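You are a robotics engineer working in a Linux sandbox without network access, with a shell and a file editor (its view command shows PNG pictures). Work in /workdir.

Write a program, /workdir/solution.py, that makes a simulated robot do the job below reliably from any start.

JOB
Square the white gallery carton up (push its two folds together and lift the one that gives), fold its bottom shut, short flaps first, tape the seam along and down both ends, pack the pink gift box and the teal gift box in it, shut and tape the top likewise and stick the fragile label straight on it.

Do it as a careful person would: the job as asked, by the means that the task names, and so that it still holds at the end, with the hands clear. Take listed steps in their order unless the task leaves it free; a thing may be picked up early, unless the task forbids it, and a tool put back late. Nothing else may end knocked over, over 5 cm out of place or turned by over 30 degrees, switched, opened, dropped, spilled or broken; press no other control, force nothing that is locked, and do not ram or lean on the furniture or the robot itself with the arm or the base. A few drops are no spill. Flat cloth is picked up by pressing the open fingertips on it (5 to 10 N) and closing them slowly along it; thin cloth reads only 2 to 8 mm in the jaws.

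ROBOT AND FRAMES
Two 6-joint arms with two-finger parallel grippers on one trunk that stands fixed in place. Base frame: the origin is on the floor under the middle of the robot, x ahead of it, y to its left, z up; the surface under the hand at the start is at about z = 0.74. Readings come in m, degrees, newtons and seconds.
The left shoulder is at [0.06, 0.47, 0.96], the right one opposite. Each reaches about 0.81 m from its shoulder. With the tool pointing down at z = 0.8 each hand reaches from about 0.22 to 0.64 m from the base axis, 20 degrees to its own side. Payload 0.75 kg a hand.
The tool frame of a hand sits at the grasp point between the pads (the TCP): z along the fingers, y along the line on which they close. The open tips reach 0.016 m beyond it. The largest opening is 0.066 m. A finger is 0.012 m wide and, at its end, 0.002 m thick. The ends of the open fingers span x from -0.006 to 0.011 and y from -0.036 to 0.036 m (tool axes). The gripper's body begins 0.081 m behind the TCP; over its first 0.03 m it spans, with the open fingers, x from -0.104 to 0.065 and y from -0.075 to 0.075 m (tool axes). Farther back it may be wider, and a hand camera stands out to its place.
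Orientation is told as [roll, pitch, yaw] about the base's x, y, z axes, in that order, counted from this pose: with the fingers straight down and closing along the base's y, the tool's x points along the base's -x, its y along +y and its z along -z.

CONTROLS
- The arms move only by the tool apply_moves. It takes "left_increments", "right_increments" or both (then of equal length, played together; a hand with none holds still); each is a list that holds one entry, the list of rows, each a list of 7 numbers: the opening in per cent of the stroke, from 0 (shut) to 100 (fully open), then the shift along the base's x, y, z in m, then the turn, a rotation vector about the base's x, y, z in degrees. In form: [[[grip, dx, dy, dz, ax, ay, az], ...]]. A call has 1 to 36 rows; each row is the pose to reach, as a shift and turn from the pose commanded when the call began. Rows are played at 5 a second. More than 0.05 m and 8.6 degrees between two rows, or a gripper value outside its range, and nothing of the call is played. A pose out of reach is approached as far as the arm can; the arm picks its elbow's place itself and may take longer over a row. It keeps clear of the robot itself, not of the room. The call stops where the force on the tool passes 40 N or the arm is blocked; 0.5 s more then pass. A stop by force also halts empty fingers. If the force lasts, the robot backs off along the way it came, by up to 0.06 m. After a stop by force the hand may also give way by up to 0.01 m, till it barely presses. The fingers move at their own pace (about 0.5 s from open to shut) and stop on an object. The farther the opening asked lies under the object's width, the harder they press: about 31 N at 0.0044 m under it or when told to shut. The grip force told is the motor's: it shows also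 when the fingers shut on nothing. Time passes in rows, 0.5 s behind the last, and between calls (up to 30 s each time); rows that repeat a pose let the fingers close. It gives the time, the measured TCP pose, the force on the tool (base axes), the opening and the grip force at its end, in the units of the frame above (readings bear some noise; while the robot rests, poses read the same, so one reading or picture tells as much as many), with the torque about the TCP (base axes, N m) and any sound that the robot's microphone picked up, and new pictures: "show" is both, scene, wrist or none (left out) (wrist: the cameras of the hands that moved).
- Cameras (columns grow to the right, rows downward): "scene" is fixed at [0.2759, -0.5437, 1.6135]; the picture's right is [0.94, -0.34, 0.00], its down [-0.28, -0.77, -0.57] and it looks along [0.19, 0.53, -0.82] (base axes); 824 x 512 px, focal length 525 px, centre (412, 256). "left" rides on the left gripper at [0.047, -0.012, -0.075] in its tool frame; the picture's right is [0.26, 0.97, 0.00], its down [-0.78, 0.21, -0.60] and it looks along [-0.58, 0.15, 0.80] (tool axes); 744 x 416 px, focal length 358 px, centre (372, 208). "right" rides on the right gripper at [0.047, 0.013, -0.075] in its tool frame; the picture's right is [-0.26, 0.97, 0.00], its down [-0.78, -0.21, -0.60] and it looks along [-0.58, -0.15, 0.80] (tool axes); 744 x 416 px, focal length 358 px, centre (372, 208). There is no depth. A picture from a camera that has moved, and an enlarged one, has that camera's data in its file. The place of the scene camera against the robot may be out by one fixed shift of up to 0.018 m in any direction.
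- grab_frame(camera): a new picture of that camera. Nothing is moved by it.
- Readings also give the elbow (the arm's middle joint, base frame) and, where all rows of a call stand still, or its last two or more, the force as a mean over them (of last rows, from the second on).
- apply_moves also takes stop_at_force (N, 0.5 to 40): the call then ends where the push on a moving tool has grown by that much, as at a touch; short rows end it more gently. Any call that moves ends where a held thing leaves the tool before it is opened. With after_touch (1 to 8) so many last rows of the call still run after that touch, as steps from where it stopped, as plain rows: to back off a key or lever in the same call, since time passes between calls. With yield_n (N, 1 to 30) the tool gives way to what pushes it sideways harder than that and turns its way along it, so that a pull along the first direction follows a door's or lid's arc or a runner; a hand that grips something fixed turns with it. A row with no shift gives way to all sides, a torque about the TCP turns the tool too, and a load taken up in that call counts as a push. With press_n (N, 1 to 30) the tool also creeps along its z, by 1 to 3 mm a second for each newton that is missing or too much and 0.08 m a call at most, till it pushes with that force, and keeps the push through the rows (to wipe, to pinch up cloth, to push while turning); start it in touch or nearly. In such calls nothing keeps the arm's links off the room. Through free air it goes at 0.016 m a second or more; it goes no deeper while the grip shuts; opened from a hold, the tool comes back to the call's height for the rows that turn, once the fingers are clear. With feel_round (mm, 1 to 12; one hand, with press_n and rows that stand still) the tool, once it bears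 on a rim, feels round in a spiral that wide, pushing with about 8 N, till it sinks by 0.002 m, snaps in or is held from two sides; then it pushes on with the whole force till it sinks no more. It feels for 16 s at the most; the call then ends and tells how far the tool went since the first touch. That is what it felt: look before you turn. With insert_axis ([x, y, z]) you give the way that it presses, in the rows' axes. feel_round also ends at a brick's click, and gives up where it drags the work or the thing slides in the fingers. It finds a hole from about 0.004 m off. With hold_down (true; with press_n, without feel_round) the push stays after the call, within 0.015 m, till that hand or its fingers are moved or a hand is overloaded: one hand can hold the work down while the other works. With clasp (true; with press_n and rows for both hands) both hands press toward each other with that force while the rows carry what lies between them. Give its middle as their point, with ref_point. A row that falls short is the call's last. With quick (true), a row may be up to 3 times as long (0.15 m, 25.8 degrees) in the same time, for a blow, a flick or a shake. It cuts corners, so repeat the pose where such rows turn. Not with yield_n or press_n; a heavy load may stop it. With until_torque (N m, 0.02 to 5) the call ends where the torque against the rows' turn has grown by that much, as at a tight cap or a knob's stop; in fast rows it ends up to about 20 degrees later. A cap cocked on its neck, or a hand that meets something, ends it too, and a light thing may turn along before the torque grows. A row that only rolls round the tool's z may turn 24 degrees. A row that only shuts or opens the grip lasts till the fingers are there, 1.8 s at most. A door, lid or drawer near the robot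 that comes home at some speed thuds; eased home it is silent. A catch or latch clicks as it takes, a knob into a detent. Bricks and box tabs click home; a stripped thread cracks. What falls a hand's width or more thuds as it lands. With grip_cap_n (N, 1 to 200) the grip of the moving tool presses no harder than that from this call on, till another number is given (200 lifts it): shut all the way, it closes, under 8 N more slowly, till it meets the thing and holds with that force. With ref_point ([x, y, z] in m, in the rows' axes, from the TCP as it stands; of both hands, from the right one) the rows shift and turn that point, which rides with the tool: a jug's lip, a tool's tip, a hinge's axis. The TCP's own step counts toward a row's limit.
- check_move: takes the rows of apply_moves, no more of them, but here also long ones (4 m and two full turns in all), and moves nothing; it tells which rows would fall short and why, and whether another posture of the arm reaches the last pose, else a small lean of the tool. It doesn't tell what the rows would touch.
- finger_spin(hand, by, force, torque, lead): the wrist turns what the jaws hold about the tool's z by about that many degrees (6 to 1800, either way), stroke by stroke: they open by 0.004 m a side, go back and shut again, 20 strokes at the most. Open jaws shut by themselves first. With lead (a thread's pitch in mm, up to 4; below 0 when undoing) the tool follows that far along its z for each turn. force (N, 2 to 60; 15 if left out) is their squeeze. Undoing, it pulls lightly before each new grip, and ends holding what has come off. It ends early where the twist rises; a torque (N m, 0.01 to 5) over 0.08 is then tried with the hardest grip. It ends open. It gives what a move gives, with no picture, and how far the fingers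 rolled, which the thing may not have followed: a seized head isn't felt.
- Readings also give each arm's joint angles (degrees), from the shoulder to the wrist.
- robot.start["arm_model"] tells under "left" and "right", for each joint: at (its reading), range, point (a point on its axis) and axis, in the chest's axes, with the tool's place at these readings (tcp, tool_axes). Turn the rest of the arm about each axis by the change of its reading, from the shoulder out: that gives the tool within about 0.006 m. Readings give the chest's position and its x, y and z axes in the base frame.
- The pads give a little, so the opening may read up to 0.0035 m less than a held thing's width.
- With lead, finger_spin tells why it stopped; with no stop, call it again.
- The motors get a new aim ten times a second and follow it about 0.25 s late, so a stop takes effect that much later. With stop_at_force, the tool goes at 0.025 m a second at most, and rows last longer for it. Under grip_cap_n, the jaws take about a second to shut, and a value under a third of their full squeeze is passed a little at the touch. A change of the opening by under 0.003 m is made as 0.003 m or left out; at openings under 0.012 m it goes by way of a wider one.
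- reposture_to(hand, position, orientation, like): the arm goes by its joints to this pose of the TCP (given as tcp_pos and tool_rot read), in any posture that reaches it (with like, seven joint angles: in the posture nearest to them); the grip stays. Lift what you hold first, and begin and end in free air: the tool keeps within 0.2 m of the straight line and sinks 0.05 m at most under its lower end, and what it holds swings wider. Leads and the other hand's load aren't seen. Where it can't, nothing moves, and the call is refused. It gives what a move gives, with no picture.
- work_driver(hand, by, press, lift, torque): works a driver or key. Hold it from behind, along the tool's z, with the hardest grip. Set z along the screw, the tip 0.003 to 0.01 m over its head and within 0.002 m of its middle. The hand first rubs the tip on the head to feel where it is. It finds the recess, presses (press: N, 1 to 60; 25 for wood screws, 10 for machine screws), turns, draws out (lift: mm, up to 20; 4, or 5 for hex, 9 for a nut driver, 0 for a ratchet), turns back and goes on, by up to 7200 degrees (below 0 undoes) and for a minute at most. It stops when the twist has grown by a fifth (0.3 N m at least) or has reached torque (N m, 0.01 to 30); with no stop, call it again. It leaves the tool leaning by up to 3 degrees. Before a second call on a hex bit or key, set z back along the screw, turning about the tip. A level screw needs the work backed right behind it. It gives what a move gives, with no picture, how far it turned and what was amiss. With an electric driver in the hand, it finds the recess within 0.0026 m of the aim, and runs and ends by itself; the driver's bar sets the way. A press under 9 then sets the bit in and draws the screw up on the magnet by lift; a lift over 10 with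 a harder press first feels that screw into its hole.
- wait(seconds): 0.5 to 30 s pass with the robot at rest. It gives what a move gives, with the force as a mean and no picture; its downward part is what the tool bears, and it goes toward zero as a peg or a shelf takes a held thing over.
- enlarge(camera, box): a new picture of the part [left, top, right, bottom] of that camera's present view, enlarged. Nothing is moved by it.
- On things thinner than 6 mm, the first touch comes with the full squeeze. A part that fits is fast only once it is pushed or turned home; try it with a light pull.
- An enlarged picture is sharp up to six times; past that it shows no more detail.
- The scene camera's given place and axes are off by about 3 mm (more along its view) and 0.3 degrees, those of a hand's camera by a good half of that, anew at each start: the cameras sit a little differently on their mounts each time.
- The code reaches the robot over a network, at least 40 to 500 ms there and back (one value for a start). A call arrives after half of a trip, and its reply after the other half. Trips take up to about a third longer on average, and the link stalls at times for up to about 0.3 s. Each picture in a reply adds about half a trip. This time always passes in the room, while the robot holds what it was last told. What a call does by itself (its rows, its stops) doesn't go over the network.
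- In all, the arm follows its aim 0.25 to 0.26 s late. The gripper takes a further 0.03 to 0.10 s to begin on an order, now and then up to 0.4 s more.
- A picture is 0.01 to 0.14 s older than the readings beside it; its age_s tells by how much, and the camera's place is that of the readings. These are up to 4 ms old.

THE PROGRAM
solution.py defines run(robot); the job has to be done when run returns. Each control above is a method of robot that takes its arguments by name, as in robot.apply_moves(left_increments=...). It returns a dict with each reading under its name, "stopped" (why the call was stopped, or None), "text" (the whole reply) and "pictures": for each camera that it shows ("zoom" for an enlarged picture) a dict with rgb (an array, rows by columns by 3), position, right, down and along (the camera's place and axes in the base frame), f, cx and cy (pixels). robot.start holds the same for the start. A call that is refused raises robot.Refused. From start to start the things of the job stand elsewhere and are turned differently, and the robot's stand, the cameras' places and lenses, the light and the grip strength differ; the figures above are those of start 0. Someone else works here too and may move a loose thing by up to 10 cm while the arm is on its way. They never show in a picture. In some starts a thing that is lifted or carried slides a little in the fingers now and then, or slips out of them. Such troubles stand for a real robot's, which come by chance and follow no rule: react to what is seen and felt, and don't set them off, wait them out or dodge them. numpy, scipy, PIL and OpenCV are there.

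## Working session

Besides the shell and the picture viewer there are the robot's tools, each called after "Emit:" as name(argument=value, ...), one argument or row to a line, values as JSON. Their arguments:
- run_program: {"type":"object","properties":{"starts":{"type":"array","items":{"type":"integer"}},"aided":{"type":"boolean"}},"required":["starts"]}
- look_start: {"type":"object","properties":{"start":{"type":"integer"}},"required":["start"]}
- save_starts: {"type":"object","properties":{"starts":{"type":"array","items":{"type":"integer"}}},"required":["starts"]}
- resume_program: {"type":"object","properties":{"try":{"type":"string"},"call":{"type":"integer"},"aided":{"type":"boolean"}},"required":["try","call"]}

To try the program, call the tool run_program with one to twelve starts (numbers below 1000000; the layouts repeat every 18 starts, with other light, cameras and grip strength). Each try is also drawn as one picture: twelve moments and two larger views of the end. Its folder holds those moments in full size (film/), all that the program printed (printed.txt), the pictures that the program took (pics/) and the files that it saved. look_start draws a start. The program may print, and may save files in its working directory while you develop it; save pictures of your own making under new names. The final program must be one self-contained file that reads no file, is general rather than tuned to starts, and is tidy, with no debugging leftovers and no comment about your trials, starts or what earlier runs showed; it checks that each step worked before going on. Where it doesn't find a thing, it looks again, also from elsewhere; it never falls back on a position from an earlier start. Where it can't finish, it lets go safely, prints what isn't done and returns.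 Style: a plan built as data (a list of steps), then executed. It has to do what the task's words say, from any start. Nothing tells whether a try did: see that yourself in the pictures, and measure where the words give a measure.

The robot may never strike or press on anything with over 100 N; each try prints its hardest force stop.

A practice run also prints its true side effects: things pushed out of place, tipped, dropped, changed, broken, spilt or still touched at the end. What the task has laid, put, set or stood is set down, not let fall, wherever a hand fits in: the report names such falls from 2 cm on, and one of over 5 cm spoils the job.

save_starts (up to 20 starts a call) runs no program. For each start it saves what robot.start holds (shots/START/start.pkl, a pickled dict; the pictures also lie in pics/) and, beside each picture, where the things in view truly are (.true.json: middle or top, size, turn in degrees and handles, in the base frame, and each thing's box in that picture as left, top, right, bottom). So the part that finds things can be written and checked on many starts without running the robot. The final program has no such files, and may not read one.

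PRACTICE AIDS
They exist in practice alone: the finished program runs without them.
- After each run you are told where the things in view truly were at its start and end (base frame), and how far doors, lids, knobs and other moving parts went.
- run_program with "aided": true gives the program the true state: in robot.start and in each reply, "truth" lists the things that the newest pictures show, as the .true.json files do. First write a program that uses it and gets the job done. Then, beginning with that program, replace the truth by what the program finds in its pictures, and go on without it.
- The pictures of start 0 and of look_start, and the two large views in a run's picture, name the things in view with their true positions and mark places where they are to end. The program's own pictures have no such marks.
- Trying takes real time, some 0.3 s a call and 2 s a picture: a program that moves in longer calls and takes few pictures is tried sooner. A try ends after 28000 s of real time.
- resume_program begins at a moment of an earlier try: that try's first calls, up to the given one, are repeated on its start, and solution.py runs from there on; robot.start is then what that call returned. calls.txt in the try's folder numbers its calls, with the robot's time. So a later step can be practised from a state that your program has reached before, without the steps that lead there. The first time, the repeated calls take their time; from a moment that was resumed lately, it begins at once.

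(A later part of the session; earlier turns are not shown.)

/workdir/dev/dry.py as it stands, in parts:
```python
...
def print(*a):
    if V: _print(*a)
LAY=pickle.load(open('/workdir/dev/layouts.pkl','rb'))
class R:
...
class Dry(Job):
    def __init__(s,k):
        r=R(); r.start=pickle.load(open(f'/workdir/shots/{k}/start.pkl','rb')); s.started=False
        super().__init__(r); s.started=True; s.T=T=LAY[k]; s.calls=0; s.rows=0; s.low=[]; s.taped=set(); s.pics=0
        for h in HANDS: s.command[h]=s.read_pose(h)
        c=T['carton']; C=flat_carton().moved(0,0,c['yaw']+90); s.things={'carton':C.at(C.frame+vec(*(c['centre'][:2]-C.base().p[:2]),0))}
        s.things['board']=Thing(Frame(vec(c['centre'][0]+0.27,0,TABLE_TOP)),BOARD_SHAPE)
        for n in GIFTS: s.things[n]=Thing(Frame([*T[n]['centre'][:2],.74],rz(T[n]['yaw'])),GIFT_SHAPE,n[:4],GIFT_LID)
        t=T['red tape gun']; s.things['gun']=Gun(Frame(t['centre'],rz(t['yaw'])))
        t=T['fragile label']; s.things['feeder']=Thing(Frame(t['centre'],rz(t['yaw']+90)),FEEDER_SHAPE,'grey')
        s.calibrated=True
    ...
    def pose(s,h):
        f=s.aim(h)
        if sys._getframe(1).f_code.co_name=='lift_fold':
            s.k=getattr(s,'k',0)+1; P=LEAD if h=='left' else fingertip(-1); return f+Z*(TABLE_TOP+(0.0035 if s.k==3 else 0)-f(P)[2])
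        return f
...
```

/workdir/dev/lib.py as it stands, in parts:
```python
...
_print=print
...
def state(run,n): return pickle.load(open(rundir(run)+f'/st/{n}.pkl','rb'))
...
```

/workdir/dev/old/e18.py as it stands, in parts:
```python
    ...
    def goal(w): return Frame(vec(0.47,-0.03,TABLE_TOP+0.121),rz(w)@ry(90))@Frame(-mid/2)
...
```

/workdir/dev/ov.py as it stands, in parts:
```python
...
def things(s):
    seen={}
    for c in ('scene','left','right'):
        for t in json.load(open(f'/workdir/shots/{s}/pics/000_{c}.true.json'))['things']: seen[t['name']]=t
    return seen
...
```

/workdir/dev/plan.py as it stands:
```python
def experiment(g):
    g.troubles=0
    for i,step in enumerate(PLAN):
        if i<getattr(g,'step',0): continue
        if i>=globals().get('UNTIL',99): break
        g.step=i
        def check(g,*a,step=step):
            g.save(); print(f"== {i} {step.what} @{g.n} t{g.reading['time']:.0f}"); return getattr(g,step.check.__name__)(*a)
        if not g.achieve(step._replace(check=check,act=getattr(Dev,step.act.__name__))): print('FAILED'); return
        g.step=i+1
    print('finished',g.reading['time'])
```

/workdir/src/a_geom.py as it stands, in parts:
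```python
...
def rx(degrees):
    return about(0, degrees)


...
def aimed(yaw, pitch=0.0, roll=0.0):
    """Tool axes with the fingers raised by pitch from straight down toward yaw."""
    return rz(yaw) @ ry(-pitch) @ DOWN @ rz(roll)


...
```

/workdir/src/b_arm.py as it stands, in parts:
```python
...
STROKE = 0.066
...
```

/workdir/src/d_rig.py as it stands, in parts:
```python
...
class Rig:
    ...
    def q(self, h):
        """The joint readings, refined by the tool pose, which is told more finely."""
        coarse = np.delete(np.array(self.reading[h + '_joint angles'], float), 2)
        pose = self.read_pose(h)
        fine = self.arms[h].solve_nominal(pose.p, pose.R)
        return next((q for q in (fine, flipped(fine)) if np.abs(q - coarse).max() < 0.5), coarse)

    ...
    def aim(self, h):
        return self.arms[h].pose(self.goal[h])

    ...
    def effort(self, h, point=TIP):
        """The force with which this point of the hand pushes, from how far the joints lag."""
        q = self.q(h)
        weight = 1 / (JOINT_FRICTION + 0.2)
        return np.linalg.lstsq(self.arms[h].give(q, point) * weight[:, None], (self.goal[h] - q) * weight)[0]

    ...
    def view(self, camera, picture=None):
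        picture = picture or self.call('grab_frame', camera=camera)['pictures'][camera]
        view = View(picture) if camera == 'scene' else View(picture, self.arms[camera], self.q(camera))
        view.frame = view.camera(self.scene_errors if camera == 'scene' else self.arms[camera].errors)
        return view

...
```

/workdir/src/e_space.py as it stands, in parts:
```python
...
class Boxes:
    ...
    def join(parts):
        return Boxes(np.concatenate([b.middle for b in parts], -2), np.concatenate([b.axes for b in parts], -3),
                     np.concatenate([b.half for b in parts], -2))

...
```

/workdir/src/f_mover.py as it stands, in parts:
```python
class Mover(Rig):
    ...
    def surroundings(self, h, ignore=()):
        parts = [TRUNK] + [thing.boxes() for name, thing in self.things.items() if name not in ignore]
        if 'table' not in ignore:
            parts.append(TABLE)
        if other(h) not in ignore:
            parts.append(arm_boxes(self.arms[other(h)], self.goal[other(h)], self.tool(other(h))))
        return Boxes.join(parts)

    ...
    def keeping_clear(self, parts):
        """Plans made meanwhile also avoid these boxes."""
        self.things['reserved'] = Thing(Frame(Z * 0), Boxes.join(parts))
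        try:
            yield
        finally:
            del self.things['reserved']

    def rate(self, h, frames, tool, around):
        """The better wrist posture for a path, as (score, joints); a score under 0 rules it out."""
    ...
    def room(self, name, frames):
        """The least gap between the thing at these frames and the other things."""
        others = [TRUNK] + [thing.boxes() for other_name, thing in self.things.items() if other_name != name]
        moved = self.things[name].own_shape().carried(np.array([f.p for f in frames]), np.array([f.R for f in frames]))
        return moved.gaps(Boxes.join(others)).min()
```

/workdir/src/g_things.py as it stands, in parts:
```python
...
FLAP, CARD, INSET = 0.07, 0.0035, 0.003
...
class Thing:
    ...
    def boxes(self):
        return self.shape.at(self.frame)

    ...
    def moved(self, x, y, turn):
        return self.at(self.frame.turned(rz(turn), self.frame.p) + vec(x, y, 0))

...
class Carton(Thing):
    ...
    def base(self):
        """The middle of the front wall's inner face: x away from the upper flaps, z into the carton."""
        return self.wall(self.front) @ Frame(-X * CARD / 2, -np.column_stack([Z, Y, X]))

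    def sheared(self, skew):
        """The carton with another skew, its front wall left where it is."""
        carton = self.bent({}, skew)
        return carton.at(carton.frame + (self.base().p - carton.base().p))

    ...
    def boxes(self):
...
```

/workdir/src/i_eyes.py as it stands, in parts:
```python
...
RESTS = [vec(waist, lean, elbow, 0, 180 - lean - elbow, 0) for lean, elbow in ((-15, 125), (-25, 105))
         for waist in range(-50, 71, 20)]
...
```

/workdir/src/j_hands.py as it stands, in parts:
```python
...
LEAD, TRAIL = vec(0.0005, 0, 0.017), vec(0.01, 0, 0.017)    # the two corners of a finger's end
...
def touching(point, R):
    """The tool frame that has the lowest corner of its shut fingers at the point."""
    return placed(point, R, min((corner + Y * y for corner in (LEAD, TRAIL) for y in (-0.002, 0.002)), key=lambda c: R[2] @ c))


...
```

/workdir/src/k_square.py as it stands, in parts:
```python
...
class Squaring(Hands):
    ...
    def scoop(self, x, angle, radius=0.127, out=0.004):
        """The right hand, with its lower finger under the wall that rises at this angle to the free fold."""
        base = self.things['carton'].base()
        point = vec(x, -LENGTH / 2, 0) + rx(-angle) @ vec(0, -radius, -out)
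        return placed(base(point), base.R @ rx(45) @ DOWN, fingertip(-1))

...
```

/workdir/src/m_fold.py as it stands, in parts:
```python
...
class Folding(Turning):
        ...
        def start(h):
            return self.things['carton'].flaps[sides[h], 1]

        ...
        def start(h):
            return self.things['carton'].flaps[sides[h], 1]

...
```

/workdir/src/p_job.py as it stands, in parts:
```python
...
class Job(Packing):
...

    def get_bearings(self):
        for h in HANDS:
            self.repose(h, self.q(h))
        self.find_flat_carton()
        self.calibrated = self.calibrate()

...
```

Emit:
resume_program(
  try="078_start6",
  call=51,
  aided=true,
)

```text
start 6: the program crashed; ended at 146 s after 0 calls; force stops 0; side effects: none; picture: runs/079_start6/film.png
truly, at the start (base frame, m): white gallery carton middle [0.47, -0.02, 0.742], turned -90.0 degrees; pink gift box middle [0.379, 0.22, 0.757], turned -93.0 degrees; white gallery carton inside top [0.425, -0.02, 0.813], turned -90.0 degrees; teal gift box middle [0.473, 0.229, 0.757], turned -105.0 degrees; fragile label middle [0.585, 0.26, 0.815], turned -93.0 degrees; white gallery carton front bottom flap middle [0.384, -0.02, 0.742], turned to 0.0 degrees (shut 90.0, open 0.0); white gallery carton left bottom flap middle [0.388, 0.01, 0.748], turned to 0.0 degrees (shut 90.0, open 0.0); white gallery carton back bottom flap middle [0.384, -0.16, 0.751], turned to 0.0 degrees (shut 90.0, open 0.0); label feeder middle [0.611, 0.259, 0.777], turned -93.0 degrees; white gallery carton right bottom flap middle [0.388, -0.19, 0.744], turned to -0.0 degrees (shut 90.0, open 0.0); white gallery carton left wall middle [0.47, 0.01, 0.748], turned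 to 2.0 degrees (shut 90.0, open 0.0); white gallery carton back wall middle [0.47, -0.16, 0.751], turned to 178.0 degrees (shut 90.0, open 0.0); white gallery carton right wall middle [0.47, -0.19, 0.744], turned to 2.0 degrees (shut 90.0, open 0.0); white gallery carton left top flap middle [0.552, 0.01, 0.748], turned to 0.0 degrees (shut 90.0, open 0.0); white gallery carton front top flap middle [0.556, -0.02, 0.742], turned to 0.0 degrees (shut 90.0, open 0.0); white gallery carton back top flap middle [0.556, -0.16, 0.751], turned to 0.0 degrees (shut 90.0, open 0.0)
truly, at the end (base frame, m): white gallery carton middle [0.47, -0.02, 0.742], turned -90.0 degrees; pink gift box middle [0.379, 0.22, 0.757], turned -93.0 degrees; white gallery carton inside top [0.425, -0.02, 0.813], turned -90.0 degrees; teal gift box middle [0.473, 0.229, 0.757], turned -105.0 degrees; fragile label middle [0.585, 0.26, 0.815], turned -93.0 degrees; red tape gun middle [0.503, -0.453, 0.769], turned 10.0 degrees; white gallery carton right bottom flap middle [0.388, -0.19, 0.744], turned to -0.0 degrees (shut 90.0, open 0.0); white gallery carton back bottom flap middle [0.384, -0.16, 0.751], turned to 0.0 degrees (shut 90.0, open 0.0); white gallery carton right wall middle [0.47, -0.19, 0.744], turned to 2.0 degrees (shut 90.0, open 0.0); white gallery carton back wall middle [0.47, -0.16, 0.751], turned to 178.0 degrees (shut 90.0, open 0.0); label feeder middle [0.611, 0.259, 0.777], turned -93.0 degrees; white gallery carton right top flap middle [0.552, -0.19, 0.744], turned to -0.0 degrees (shut 90.0, open 0.0); white gallery carton back top flap middle [0.556, -0.16, 0.751], turned to 0.0 degrees (shut 90.0, open 0.0)
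truly, parts that move: white gallery carton front bottom flap turns from 90 (shut) to 0 (open) degrees: 0 at the start, 0 to 0 on the way, 0 at the end; white gallery carton left bottom flap turns from 90 (shut) to 0 (open) degrees: 0 at the start, 0 to 0 on the way, 0 at the end; white gallery carton back bottom flap turns from 90 (shut) to 0 (open) degrees: 0 at the start, 0 to 0 on the way, 0 at the end; white gallery carton right bottom flap turns from 90 (shut) to 0 (open) degrees: -0 at the start, -0 to -0 on the way, -0 at the end; white gallery carton left wall turns from 90 (shut) to 0 (open) degrees: 2 at the start, 2 to 2 on the way, 2 at the end; white gallery carton back wall turns from 90 (shut) to 0 (open) degrees: 178 at the start, 178 to 178 on the way, 178 at the end; white gallery carton right wall turns from 90 (shut) to 0 (open) degrees: 2 at the start, 2 to 2 on the way, 2 at the end; white gallery carton left top flap turns from 90 (shut) to 0 (open) degrees: 0 at the start, 0 to 0 on the way, 0 at the end
Traceback (most recent call last):
  File "solution.py", line 2245, in run
    g=Dev(robot)
  File "solution.py", line 2177, in __init__
    super().__init__(robot); s.n=0; s.truth={}; s.t0=time.time(); s.dry=type(robot).__name__=='R'
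    ~~~~~~~~~~~~~~~~^^^^^^^
  File "solution.py", line 2040, in __init__
    super().__init__(robot)
    ~~~~~~~~~~~~~~~~^^^^^^^
  File "solution.py", line 1883, in __init__
    super().__init__(robot)
    ~~~~~~~~~~~~~~~~^^^^^^^
  File "solution.py", line 1719, in __init__
    super().__init__(robot)
    ~~~~~~~~~~~~~~~~^^^^^^^
  File "solution.py", line 1604, in __init__
    super().__init__(robot)
    ~~~~~~~~~~~~~~~~^^^^^^^
  File "solution.py", line 1495, in __init__
    super().__init__(robot)
    ~~~~~~~~~~~~~~~~^^^^^^^
  File "solution.py", line 1111, in __init__
    self.overview = self.view('scene', robot.start['pictures']['scene'])
                                       ~~~~~~~~~~~~~~~~~~~~~~~^^^^^^^^^
KeyError: 'scene'
```

```bash
cd /workdir; dev/log
```

```text
#### 079_start6
tail: cannot open '079_start6/log.txt' for reading: No such file or directory
```

```bash
cd /workdir; python3 - <<'E'
s=open('src/i_eyes.py').read()
s=s.replace("""        self.overview = self.view('scene', robot.start['pictures']['scene'])
""","""        self.overview = None    # a whole picture of the scene camera
""")
open('src/i_eyes.py','w').write(s)
s=open('src/p_job.py').read()
s=s.replace("""    def get_bearings(self):
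""","""    def get_bearings(self):
        self.overview = self.view('scene', self.robot.start['pictures']['scene'])
""")
open('src/p_job.py','w').write(s)
s=open('dev/dry.py').read()
s=s.replace("s.T=T=LAY[k];","s.overview=s.view('scene',r.start['pictures']['scene']); s.T=T=LAY[k];")
open('dev/dry.py','w').write(s)
E
python3 -m pyflakes src/*.py 2>&1 | head -3; dev/mk dev/plan.py UNTIL=6 CHEAT=1
```

```text
python3.13: No module named pyflakes
built
```

Emit:
resume_program(
  try="078_start6",
  call=51,
  aided=true,
)

```text
start 6: the program ran to its end; ended at 194 s after 32 calls; force stops 0; side effects: pk carton left bottom is still touched; picture: runs/080_start6/film.png
truly, at the start (base frame, m): white gallery carton middle [0.47, -0.02, 0.742], turned -90.0 degrees; pink gift box middle [0.379, 0.22, 0.757], turned -93.0 degrees; white gallery carton inside top [0.425, -0.02, 0.813], turned -90.0 degrees; teal gift box middle [0.473, 0.229, 0.757], turned -105.0 degrees; fragile label middle [0.585, 0.26, 0.815], turned -93.0 degrees; white gallery carton front bottom flap middle [0.384, -0.02, 0.742], turned to 0.0 degrees (shut 90.0, open 0.0); white gallery carton left bottom flap middle [0.388, 0.01, 0.748], turned to 0.0 degrees (shut 90.0, open 0.0); white gallery carton back bottom flap middle [0.384, -0.16, 0.751], turned to 0.0 degrees (shut 90.0, open 0.0); label feeder middle [0.611, 0.259, 0.777], turned -93.0 degrees; white gallery carton right bottom flap middle [0.388, -0.19, 0.744], turned to -0.0 degrees (shut 90.0, open 0.0); white gallery carton left wall middle [0.47, 0.01, 0.748], turned to 2.0 degrees (shut 90.0, open 0.0); white gallery carton back wall middle [0.47, -0.16, 0.751], turned to 178.0 degrees (shut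 90.0, open 0.0); white gallery carton right wall middle [0.47, -0.19, 0.744], turned to 2.0 degrees (shut 90.0, open 0.0); white gallery carton left top flap middle [0.552, 0.01, 0.748], turned to 0.0 degrees (shut 90.0, open 0.0); white gallery carton front top flap middle [0.556, -0.02, 0.742], turned to 0.0 degrees (shut 90.0, open 0.0); white gallery carton back top flap middle [0.556, -0.16, 0.751], turned to 0.0 degrees (shut 90.0, open 0.0)
truly, at the end (base frame, m): white gallery carton middle [0.473, -0.022, 0.742], turned -90.0 degrees; pink gift box middle [0.379, 0.22, 0.757], turned -93.0 degrees; white gallery carton inside top [0.428, -0.022, 0.813], turned -90.0 degrees; teal gift box middle [0.473, 0.229, 0.757], turned -105.0 degrees; fragile label middle [0.585, 0.26, 0.815], turned -93.0 degrees; white gallery carton front bottom flap middle [0.387, -0.023, 0.742], turned to -0.0 degrees (shut 90.0, open 0.0); white gallery carton left bottom flap middle [0.391, 0.008, 0.748], turned to 0.5 degrees (shut 90.0, open 0.0); white gallery carton right bottom flap middle [0.391, -0.193, 0.744], turned to -0.0 degrees (shut 90.0, open 0.0); white gallery carton back bottom flap middle [0.387, -0.162, 0.751], turned to 0.0 degrees (shut 90.0, open 0.0); white gallery carton right wall middle [0.473, -0.193, 0.744], turned to 2.0 degrees (shut 90.0, open 0.0); white gallery carton left wall middle [0.473, 0.008, 0.748], turned to 2.0 degrees (shut 90.0, open 0.0); white gallery carton back wall middle [0.473, -0.162, 0.751], turned to 178.0 degrees (shut 90.0, open 0.0); white gallery carton right top flap middle [0.556, -0.192, 0.744], turned to -0.0 degrees (shut 90.0, open 0.0); white gallery carton back top flap middle [0.56, -0.162, 0.751], turned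 to 0.0 degrees (shut 90.0, open 0.0); white gallery carton left top flap middle [0.555, 0.008, 0.748], turned to 0.0 degrees (shut 90.0, open 0.0); white gallery carton front top flap middle [0.559, -0.022, 0.742], turned to 0.0 degrees (shut 90.0, open 0.0)
truly, parts that move: white gallery carton front bottom flap turns from 90 (shut) to 0 (open) degrees: 0 at the start, 0 to 0 on the way, -0 at the end; white gallery carton left bottom flap turns from 90 (shut) to 0 (open) degrees: 0 at the start, 0 to 0.5 on the way, 0.5 at the end; white gallery carton back bottom flap turns from 90 (shut) to 0 (open) degrees: 0 at the start, 0 to 0 on the way, 0 at the end; white gallery carton right bottom flap turns from 90 (shut) to 0 (open) degrees: -0 at the start, -0 to -0 on the way, -0 at the end; white gallery carton left wall turns from 90 (shut) to 0 (open) degrees: 2 at the start, 2 to 2 on the way, 2 at the end; white gallery carton back wall turns from 90 (shut) to 0 (open) degrees: 178 at the start, 178 to 178 on the way, 178 at the end; white gallery carton right wall turns from 90 (shut) to 0 (open) degrees: 2 at the start, 2 to 2 on the way, 2 at the end; white gallery carton left top flap turns from 90 (shut) to 0 (open) degrees: 0 at the start, 0 to 0 on the way, 0 at the end
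```

```bash
cd /workdir; dev/log
```

```text
#### 080_start6
resumed (np.float64(0.0028), -78, '/workdir/runs/078_start6/st/51.pkl')
== 1 find the other things @51 t146
gauge [0 0 0]
  search 53 pink g T[379 220 757] yaw-93.0 tilt0 d[ 1 -2  0] dyaw-0.5
  search 54 teal g T[473 229 757] yaw-105.0 tilt0 d[ 0 -1  0] dyaw0.7
  search 59 gun T[ 503 -453  769] yaw10.0 tilt0 d[ 1 -1  0] dyaw-0.4
  search 60 feeder T[585 260 815] yaw-93.0 tilt0 d[-3 -2  0] dyaw-0.6
== 1 find the other things @60 t156
== 2 square the carton up @60 t156
  see 61 1v b1.00 s0.07  T[470 -90 749] psi90 up0.00 sk-88 [0,0,0,0] [0,0,0,0] | d[ 0  1 -1] r[-1  0  0] sk2 [0,0,1,-4] [0,0,4,-1]
   62 r lifting_the_fold []
  see 64 2v b1.00 s0.05  T[470 -90 746] psi90 up-0.00 sk-88 [0,0,0,0] [0,0,0,0] | d[0 1 0] r[ 0 -1  0] sk-1 [-2,0,2,-5] [0,0,7,-1]
   67 l pinning_the_ledge [0, -0.01]
  see 70 2v b0.99 s0.07 CHEAT T[470 -90 746] psi90 up0.00 sk-88 [0,0,0,0] [0,0,0,0] | d[0 0 0] r[ 0 -1  0] sk-0 [1,4,9,-2] [1,-1,7,-1]
touch [2 0] ledge 7.0 (0, -0.01)
square the carton up: the finger has missed the lower flap
   at 83 ['lift_fold:1447']
halted
end call 83 real 46 cpu 7
```

```bash
cd /workdir; ls runs/080_start6 runs/080_start6/film; grep -l ledge dev/old/* | tail -5
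```

```text
runs/080_start6:
calls.txt
film
film.png
log.txt
pics
printed.txt
solution.py
st
v

runs/080_start6/film:
00_146s.png
01_154s.png
02_154s.png
03_163s.png
04_163s.png
05_172s.png
06_172s.png
07_184s.png
08_184s.png
09_194s.png
10_194s.png
11_194s.png
```

```bash
cd /workdir; cat > dev/t.py <<'E'
exec(open('/workdir/dev/lib.py').read())
d=state('080',83); a=d['arms']['left']; R=d['reading']
class S(Rig):
    def __init__(s): s.__dict__.update(d)
g=S(); print(g.pose('left')(LEAD),g.aim('left')(LEAD),R['left_ft_force'],g.effort('left',LEAD),R['left_gripper_width']); print(g.q('left'),g.goal['left']-g.q('left'))
print(d['things']['carton'].base().p, d['things']['carton'].base().R.round(3))
print(d['truth']['carton left bottom flap'])
print(Image.open('runs/080_start6/film/11_194s.png').size)
E
python3 dev/t.py; ls dev/old dev/old/src_v2; grep -n -B3 -A22 'ledge' dev/old/src_v2/*square* | head -70
```

```text
[ 0.35691137 -0.03295388  0.74940578] [ 0.35513299 -0.02961945  0.73976127] [-6.3, 12.6, 11.8] [ 1.46694137 -2.02630641 -5.18638088] 0.0
[ 67.14374131  53.47210949  66.34796487 -29.5502392   54.71501935  86.1937354 ] [-0.02517717  0.79949075  0.27510281  0.14294456 -0.27079555  0.19911902]
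[ 0.47013299 -0.01962052  0.74382545] [[ 1.  0.  0.]
 [ 0.  1. -0.]
 [-0.  0.  1.]]
{'name': 'white gallery carton left bottom flap', 'centre': [0.39, 0.008, 0.748], 'handles': [[0.363, -0.015, 0.748]], 'moves': 'turns', 'axis': [0.0, -1.0, 0.03], 'pivot': [0.426, 0.008, 0.748], 'now': 0.5, 'shut_open': [90.0, 0.0], 'n': 83}
(640, 400)
dev/old:
a1.py
a2.py
c1.py
c2.py
devrig_v2.py
e1.py
e10.py
e11.py
e12.py
e13.py
e14.py
e15.py
e16.py
e17.py
e18.py
e19.py
e2.py
e20.py
e21.py
e22.py
e23.py
e24.py
e25.py
e26.py
e27.py
e28.py
e29.py
e3.py
e30.py
e31.py
e32.py
e33.py
e34.py
e35.py
e36.py
e37.py
e38.py
e39.py
e4.py
e40.py
e41.py
e42.py
e43.py
e44.py
e45.py
e46.py
e5.py
e6.py
e7.py
e8.py
e9.py
f1.py
f2.py
f3.py
f4.py
f5.py
src_v2

dev/old/src_v2:
a_geom.py
b_arm.py
c_view.py
d_rig.py
e_space.py
f_mover.py
g_things.pygrep: dev/old/src_v2/*square*: No such file or directory
```

View /workdir/runs/080_start6/film/11_194s.png

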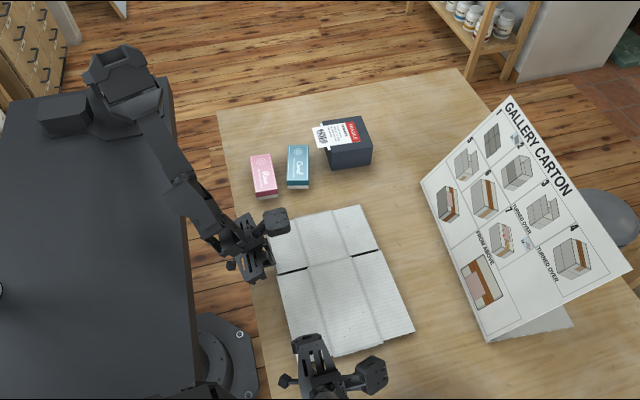

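```bash
cd /workdir; cat dev/old/e12.py | cut -c1-260
```

```text
def experiment(g):
    g.known(6)
    lead=vec(0.0005,0,0.017)
    c=np.array(g.truth['carton']['centre']); c[2]=0.74
    def L(x,z,p=28): return placed(c+vec(-0.117+x,-0.01,z),aimed(0,p,0),lead)
    TR=rx(45)@DOWN; low=fingertip(-1)
    def R(th,r,x=-0.1,out=0.0):
        return placed(c+vec(x,-0.1-r*cosd(th)-out*sind(th),0.0035+r*sind(th)-out*cosd(th)),TR,low)
    def R0(y,z): return placed(c+vec(-0.1,-0.237+y,z),TR,low)
    g.repose('right',g.arms['right'].joints([R0(-0.01,0.13)])[0])
    g.repose('left',g.arms['left'].joints([L(-0.01,0.14)])[0])
    g.move(left=(L(-0.008,0.02),0.004),right=R0(-0.008,0.012))
    g.move(left=L(-0.007,0.007),right=R0(-0.006,0.002),step=0.005); g.settle('left','right')
    g.move(left=L(0.002,0.007),step=0.003); g.st('left'); g.cs()
    g.move(left=L(0.001,-0.003),step=0.003); g.st('left'); g.cs()
    g.move(right=R0(0.006,0.001),step=0.003); g.st('right'); g.cs()
    for th in (10,20,30):
        g.move(right=R(th,0.13,out=0.003),step=0.006); g.st('right'); g.cs()
    g.peek(c+Z*0.05)
    if g.th()<20: return
    for th in (45,60,75,90):
        g.move(right=R(th,0.127,-0.1,0.005),step=0.01); g.st('right'); g.cs()
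    g.peek(c+Z*0.05)
    for th in (90,105,120):
        g.move(right=R(th,0.127,-0.1,0.005),step=0.01,hold=3); g.cs('held')
        g.move(right=[R(t,0.127,-0.1,0.005) for t in range(th-10,39,-10)],step=0.02,hold=3); g.cs('free')
        g.move(right=[R(t,0.127,-0.1,0.005) for t in range(50,th+1,10)],step=0.02)
    g.peek(c+Z*0.05)
```

```bash
cd /workdir; cat > dev/t.py <<'E'
exec(open('/workdir/dev/dry.py').read().split("def one")[0])
import itertools
def f(k):
    g=Dry(k); c=g.things['carton']=g.things['carton'].sheared(-63); base=c.base(); g.goal['right']=RESTS[0]
    def pin(lean,yaw,pitch,roll,y,x=0,z=0): return touching(base(x-0.111,y,z),base.R@rx(-lean)@aimed(yaw,pitch,roll))
    tool=g.tool('left',0,2); A=g.surroundings('left')
    with g.keeping_clear([c.sheared(s).boxes() for s in range(-60,46,15)]): B=g.surroundings('left',('carton',))
    res={}
    for o in itertools.product((0,12,24),(15,0,-15,-30,-45),(33,40,47,54),(0,90,-90,180),(-0.04,-0.01,0.02,0.045)):
        s1=g.rate('left',[pin(*o)],tool,B)[0]
        if s1>0:
            s2=g.rate('left',[pin(*o,-0.016,0.12),pin(*o,-0.016,0.06),pin(*o,-0.016,0.012)],tool,A)[0]
            if s2>0: res[o]=round(min(s1,s2),2)
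    _print(k,base.p[:2].round(2),len(res),sorted(res.items(),key=lambda r:-r[1])[:5]); return res
seen={}
for k in range(18): seen.setdefault(tuple(LAY[k]['carton']['centre'][:2]),k)
import multiprocessing as mp
with mp.Pool(2) as p: R_=p.map(f,list(seen.values()),1)
E
time python3 dev/t.py | sed 's/np.float64//g'
```

```text
0 [ 0.47 -0.12] 31 [((24, 15, 54, 0, 0.045), (0.36)), ((12, 0, 47, 0, 0.02), (0.25)), ((12, 0, 47, 0, 0.045), (0.25)), ((0, 0, 47, 0, 0.045), (0.24)), ((12, -15, 47, 90, -0.01), (0.18))]
3 [ 0.42 -0.02] 1 [((0, 0, 40, 0, -0.01), (0.07))]
5 [ 0.42 -0.12] 0 []
9 [ 0.47 -0.12] 31 [((24, 15, 54, 0, 0.045), (0.36)), ((0, 0, 47, 0, 0.045), (0.25)), ((12, 0, 47, 0, 0.02), (0.25)), ((12, 0, 47, 0, 0.045), (0.25)), ((12, -15, 47, 90, -0.01), (0.22))]
11 [ 0.42 -0.07] 1 [((0, 0, 40, 0, -0.01), (0.07))]
13 [ 0.42 -0.17] 0 []
1 [ 0.52 -0.17] 2 [((12, -15, 47, -90, 0.045), (0.04)), ((0, -30, 54, -90, 0.045), (0.0))]
2 [ 0.52 -0.12] 30 [((12, 0, 54, 0, 0.045), (0.27)), ((12, 0, 47, 0, 0.045), (0.24)), ((0, -15, 54, 0, 0.02), (0.21)), ((12, 0, 47, 90, 0.045), (0.16)), ((12, 0, 47, -90, 0.045), (0.16))]
4 [ 0.42 -0.07] 1 [((0, 0, 40, 0, -0.01), (0.07))]
6 [ 0.47 -0.02] 90 [((12, 0, 47, 0, -0.01), (0.44)), ((12, 0, 47, 90, -0.01), (0.44)), ((12, 0, 47, -90, -0.01), (0.43)), ((0, 0, 47, -90, -0.01), (0.42)), ((12, 15, 54, 0, 0.02), (0.42))]
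10 [ 0.47 -0.07] 70 [((12, 0, 47, 0, -0.01), (0.45)), ((12, 0, 47, 90, -0.01), (0.44)), ((12, 0, 47, -90, -0.01), (0.42)), ((24, 15, 54, 0, 0.045), (0.36)), ((0, -15, 47, 0, -0.04), (0.35))]
12 [ 0.47 -0.12] 32 [((24, 15, 54, 0, 0.045), (0.36)), ((24, 15, 54, 90, 0.045), (0.28)), ((0, 0, 47, 0, 0.045), (0.25)), ((12, 0, 47, 0, 0.02), (0.25)), ((12, 0, 47, 0, 0.045), (0.25))]
real	0m5.924s
user	0m10.803s
sys	0m0.146s
```

```bash
cd /workdir; cat > dev/t.py <<'E'
exec(open('/workdir/dev/dry.py').read().split("def one")[0])
import itertools
def f(k):
    g=Dry(k); c0=g.things['carton']; out=[]
    for x,dy,turn in itertools.product((0.47,0.5),(0,0.03),(-15,-30,-45)):
        g.things['carton']=c0; c=c0.moved(x-c0.frame.p[0],dy,turn); room=g.room('carton',[c.frame]); g.things['carton']=c
        g.goal['left']=RESTS[0]
        T=g.tool('right',STROKE,2)
        r1=g.rate('right',[g.scoop(-0.1,0,0.155,CARD-0.04),g.scoop(-0.1,0,0.131,CARD-0.001),g.scoop(-0.1,35),g.scoop(-0.1,70)],T,g.surroundings('right',('carton',)))[0]
        c=g.things['carton']=c.sheared(-63); base=c.base()
        r2=g.rate('right',[g.scoop(-0.02,a) for a in np.linspace(27,145,10)],T,g.surroundings('right',('carton',)))[0]
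        g.goal['right']=RESTS[0]
        def pin(lean,yaw,pitch,roll,y,x=0,z=0): return touching(base(x-0.111,y,z),base.R@rx(-lean)@aimed(yaw,pitch,roll))
        tool=g.tool('left',0,2); A=g.surroundings('left')
        sw=[c.sheared(s).boxes() for s in range(-60,46,15)]
        g.things['carton']=c.sheared(45); room2=g.room('carton',[g.things['carton'].frame]); g.things['carton']=c
        with g.keeping_clear(sw): B=g.surroundings('left',('carton',))
        res={}
        for o in itertools.product((0,12),(0,),(47,52),(0,90,-90),(-0.03,-0.01,0.02)):
            s1=g.rate('left',[pin(*o)],tool,B)[0]
            if s1>0:
                s2=g.rate('left',[pin(*o,-0.02,0.06),pin(*o,-0.016,0.012)],tool,A)[0]
                if s2>0: res[o]=round(float(min(s1,s2)),2)
        out.append(f'{x},{dy},{turn}: room {room*1000:.0f}/{room2*1000:.0f} r {r1:.2f} {r2:.2f} l {max(res.values(),default=0)} n{len(res)}')
    _print(k,c0.base().p[:2].round(2)); _print('\n'.join(' | '.join(out[i:i+3]) for i in range(0,12,3)))
import multiprocessing as mp
with mp.Pool(2) as p: R_=p.map(f,[1,13,3,5,2],1)
E
time python3 dev/t.py
```

```text
1 [ 0.52 -0.17]
0.47,0,-15: room 50/27 r 0.58 0.93 l 0.28 n4 | 0.47,0,-30: room 50/37 r 0.58 0.93 l 0.47 n24 | 0.47,0,-45: room 50/38 r -inf 0.22 l 0.43 n20
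0.47,0.03,-15: room 39/5 r 0.59 0.94 l 0.46 n16 | 0.47,0.03,-30: room 39/22 r 0.58 0.86 l 0.49 n30 | 0.47,0.03,-45: room 50/26 r -inf 0.12 l 0.35 n12
0.5,0,-15: room 50/33 r 0.60 0.95 l 0.15 n3 | 0.5,0,-30: room 50/36 r 0.58 0.94 l 0.46 n16 | 0.5,0,-45: room 50/16 r -inf 0.38 l 0.27 n21
0.5,0.03,-15: room 46/11 r 0.59 0.94 l 0.46 n14 | 0.5,0.03,-30: room 47/18 r 0.58 0.93 l 0.49 n28 | 0.5,0.03,-45: room 50/16 r -inf 0.31 l 0.31 n11
3 [ 0.42 -0.02]
0.47,0,-15: room 50/29 r 0.57 0.91 l 0.5 n30 | 0.47,0,-30: room 32/-11 r -inf 0.73 l 0.51 n30 | 0.47,0,-45: room 16/-39 r -inf 0.41 l 0.51 n26
0.47,0.03,-15: room 50/17 r 0.58 0.93 l 0.5 n30 | 0.47,0.03,-30: room 32/-11 r -inf 0.72 l 0.51 n30 | 0.47,0.03,-45: room 16/-39 r -inf 0.31 l 0.51 n28
0.5,0,-15: room 30/9 r 0.59 0.94 l 0.5 n30 | 0.5,0,-30: room 2/-38 r -inf 0.92 l 0.51 n30 | 0.5,0,-45: room -8/-63 r -inf 0.32 l 0.47 n20
0.5,0.03,-15: room 30/9 r 0.58 0.93 l 0.5 n30 | 0.5,0.03,-30: room 2/-38 r -inf 0.76 l 0.52 n30 | 0.5,0.03,-45: room -8/-63 r -inf 0.17 l 0.51 n16
13 [ 0.42 -0.17]
0.47,0,-15: room 50/21 r 0.57 0.92 l 0.28 n4 | 0.47,0,-30: room 32/-11 r 0.58 0.93 l 0.47 n24 | 0.47,0,-45: room 16/-39 r -inf 0.22 l 0.43 n20
0.47,0.03,-15: room 49/0 r 0.59 0.94 l 0.46 n16 | 0.47,0.03,-30: room 32/-13 r 0.58 0.86 l 0.49 n30 | 0.47,0.03,-45: room 16/-39 r -inf 0.12 l 0.35 n12
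0.5,0,-15: room 30/9 r 0.60 0.95 l 0.15 n3 | 0.5,0,-30: room 2/-38 r 0.58 0.94 l 0.46 n16 | 0.5,0,-45: room -8/-63 r -inf 0.38 l 0.27 n22
0.5,0.03,-15: room 30/-5 r 0.59 0.94 l 0.46 n14 | 0.5,0.03,-30: room 2/-38 r 0.58 0.93 l 0.49 n29 | 0.5,0.03,-45: room -8/-63 r -inf 0.31 l 0.31 n10
5 [ 0.42 -0.12]
0.47,0,-15: room 50/18 r 0.57 0.91 l 0.49 n24 | 0.47,0,-30: room 32/-11 r 0.49 0.79 l 0.49 n30 | 0.47,0,-45: room 16/-39 r -inf 0.08 l 0.28 n12
0.47,0.03,-15: room 33/-3 r 0.59 0.94 l 0.49 n30 | 0.47,0.03,-30: room 22/-11 r 0.27 0.72 l 0.5 n27 | 0.47,0.03,-45: room 16/-39 r -inf 0.09 l 0.26 n6
0.5,0,-15: room 30/9 r 0.59 0.94 l 0.47 n24 | 0.5,0,-30: room 2/-38 r 0.58 0.93 l 0.49 n30 | 0.5,0,-45: room -8/-63 r -inf 0.29 l 0.18 n12
0.5,0.03,-15: room 29/5 r 0.59 0.94 l 0.49 n30 | 0.5,0.03,-30: room 2/-38 r 0.35 0.93 l 0.48 n25 | 0.5,0.03,-45: room -8/-63 r -inf 0.32 l 0.08 n4
2 [ 0.52 -0.12]
0.47,0,-15: room 50/11 r 0.57 0.92 l 0.49 n24 | 0.47,0,-30: room 35/35 r 0.49 0.79 l 0.49 n29 | 0.47,0,-45: room 50/27 r -inf 0.08 l 0.28 n12
0.47,0.03,-15: room 23/-10 r 0.59 0.94 l 0.49 n30 | 0.47,0.03,-30: room 19/19 r 0.27 0.72 l 0.49 n28 | 0.47,0.03,-45: room 50/17 r -inf 0.09 l 0.26 n6
0.5,0,-15: room 50/13 r 0.59 0.94 l 0.47 n24 | 0.5,0,-30: room 50/29 r 0.58 0.93 l 0.49 n29 | 0.5,0,-45: room 50/16 r -inf 0.29 l 0.18 n10
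0.5,0.03,-15: room 20/5 r 0.59 0.94 l 0.49 n30 | 0.5,0.03,-30: room 45/18 r 0.35 0.93 l 0.48 n25 | 0.5,0.03,-45: room 45/5 r -inf 0.32 l 0.0 n1
real	0m3.003s
user	0m4.757s
sys	0m0.089s
```

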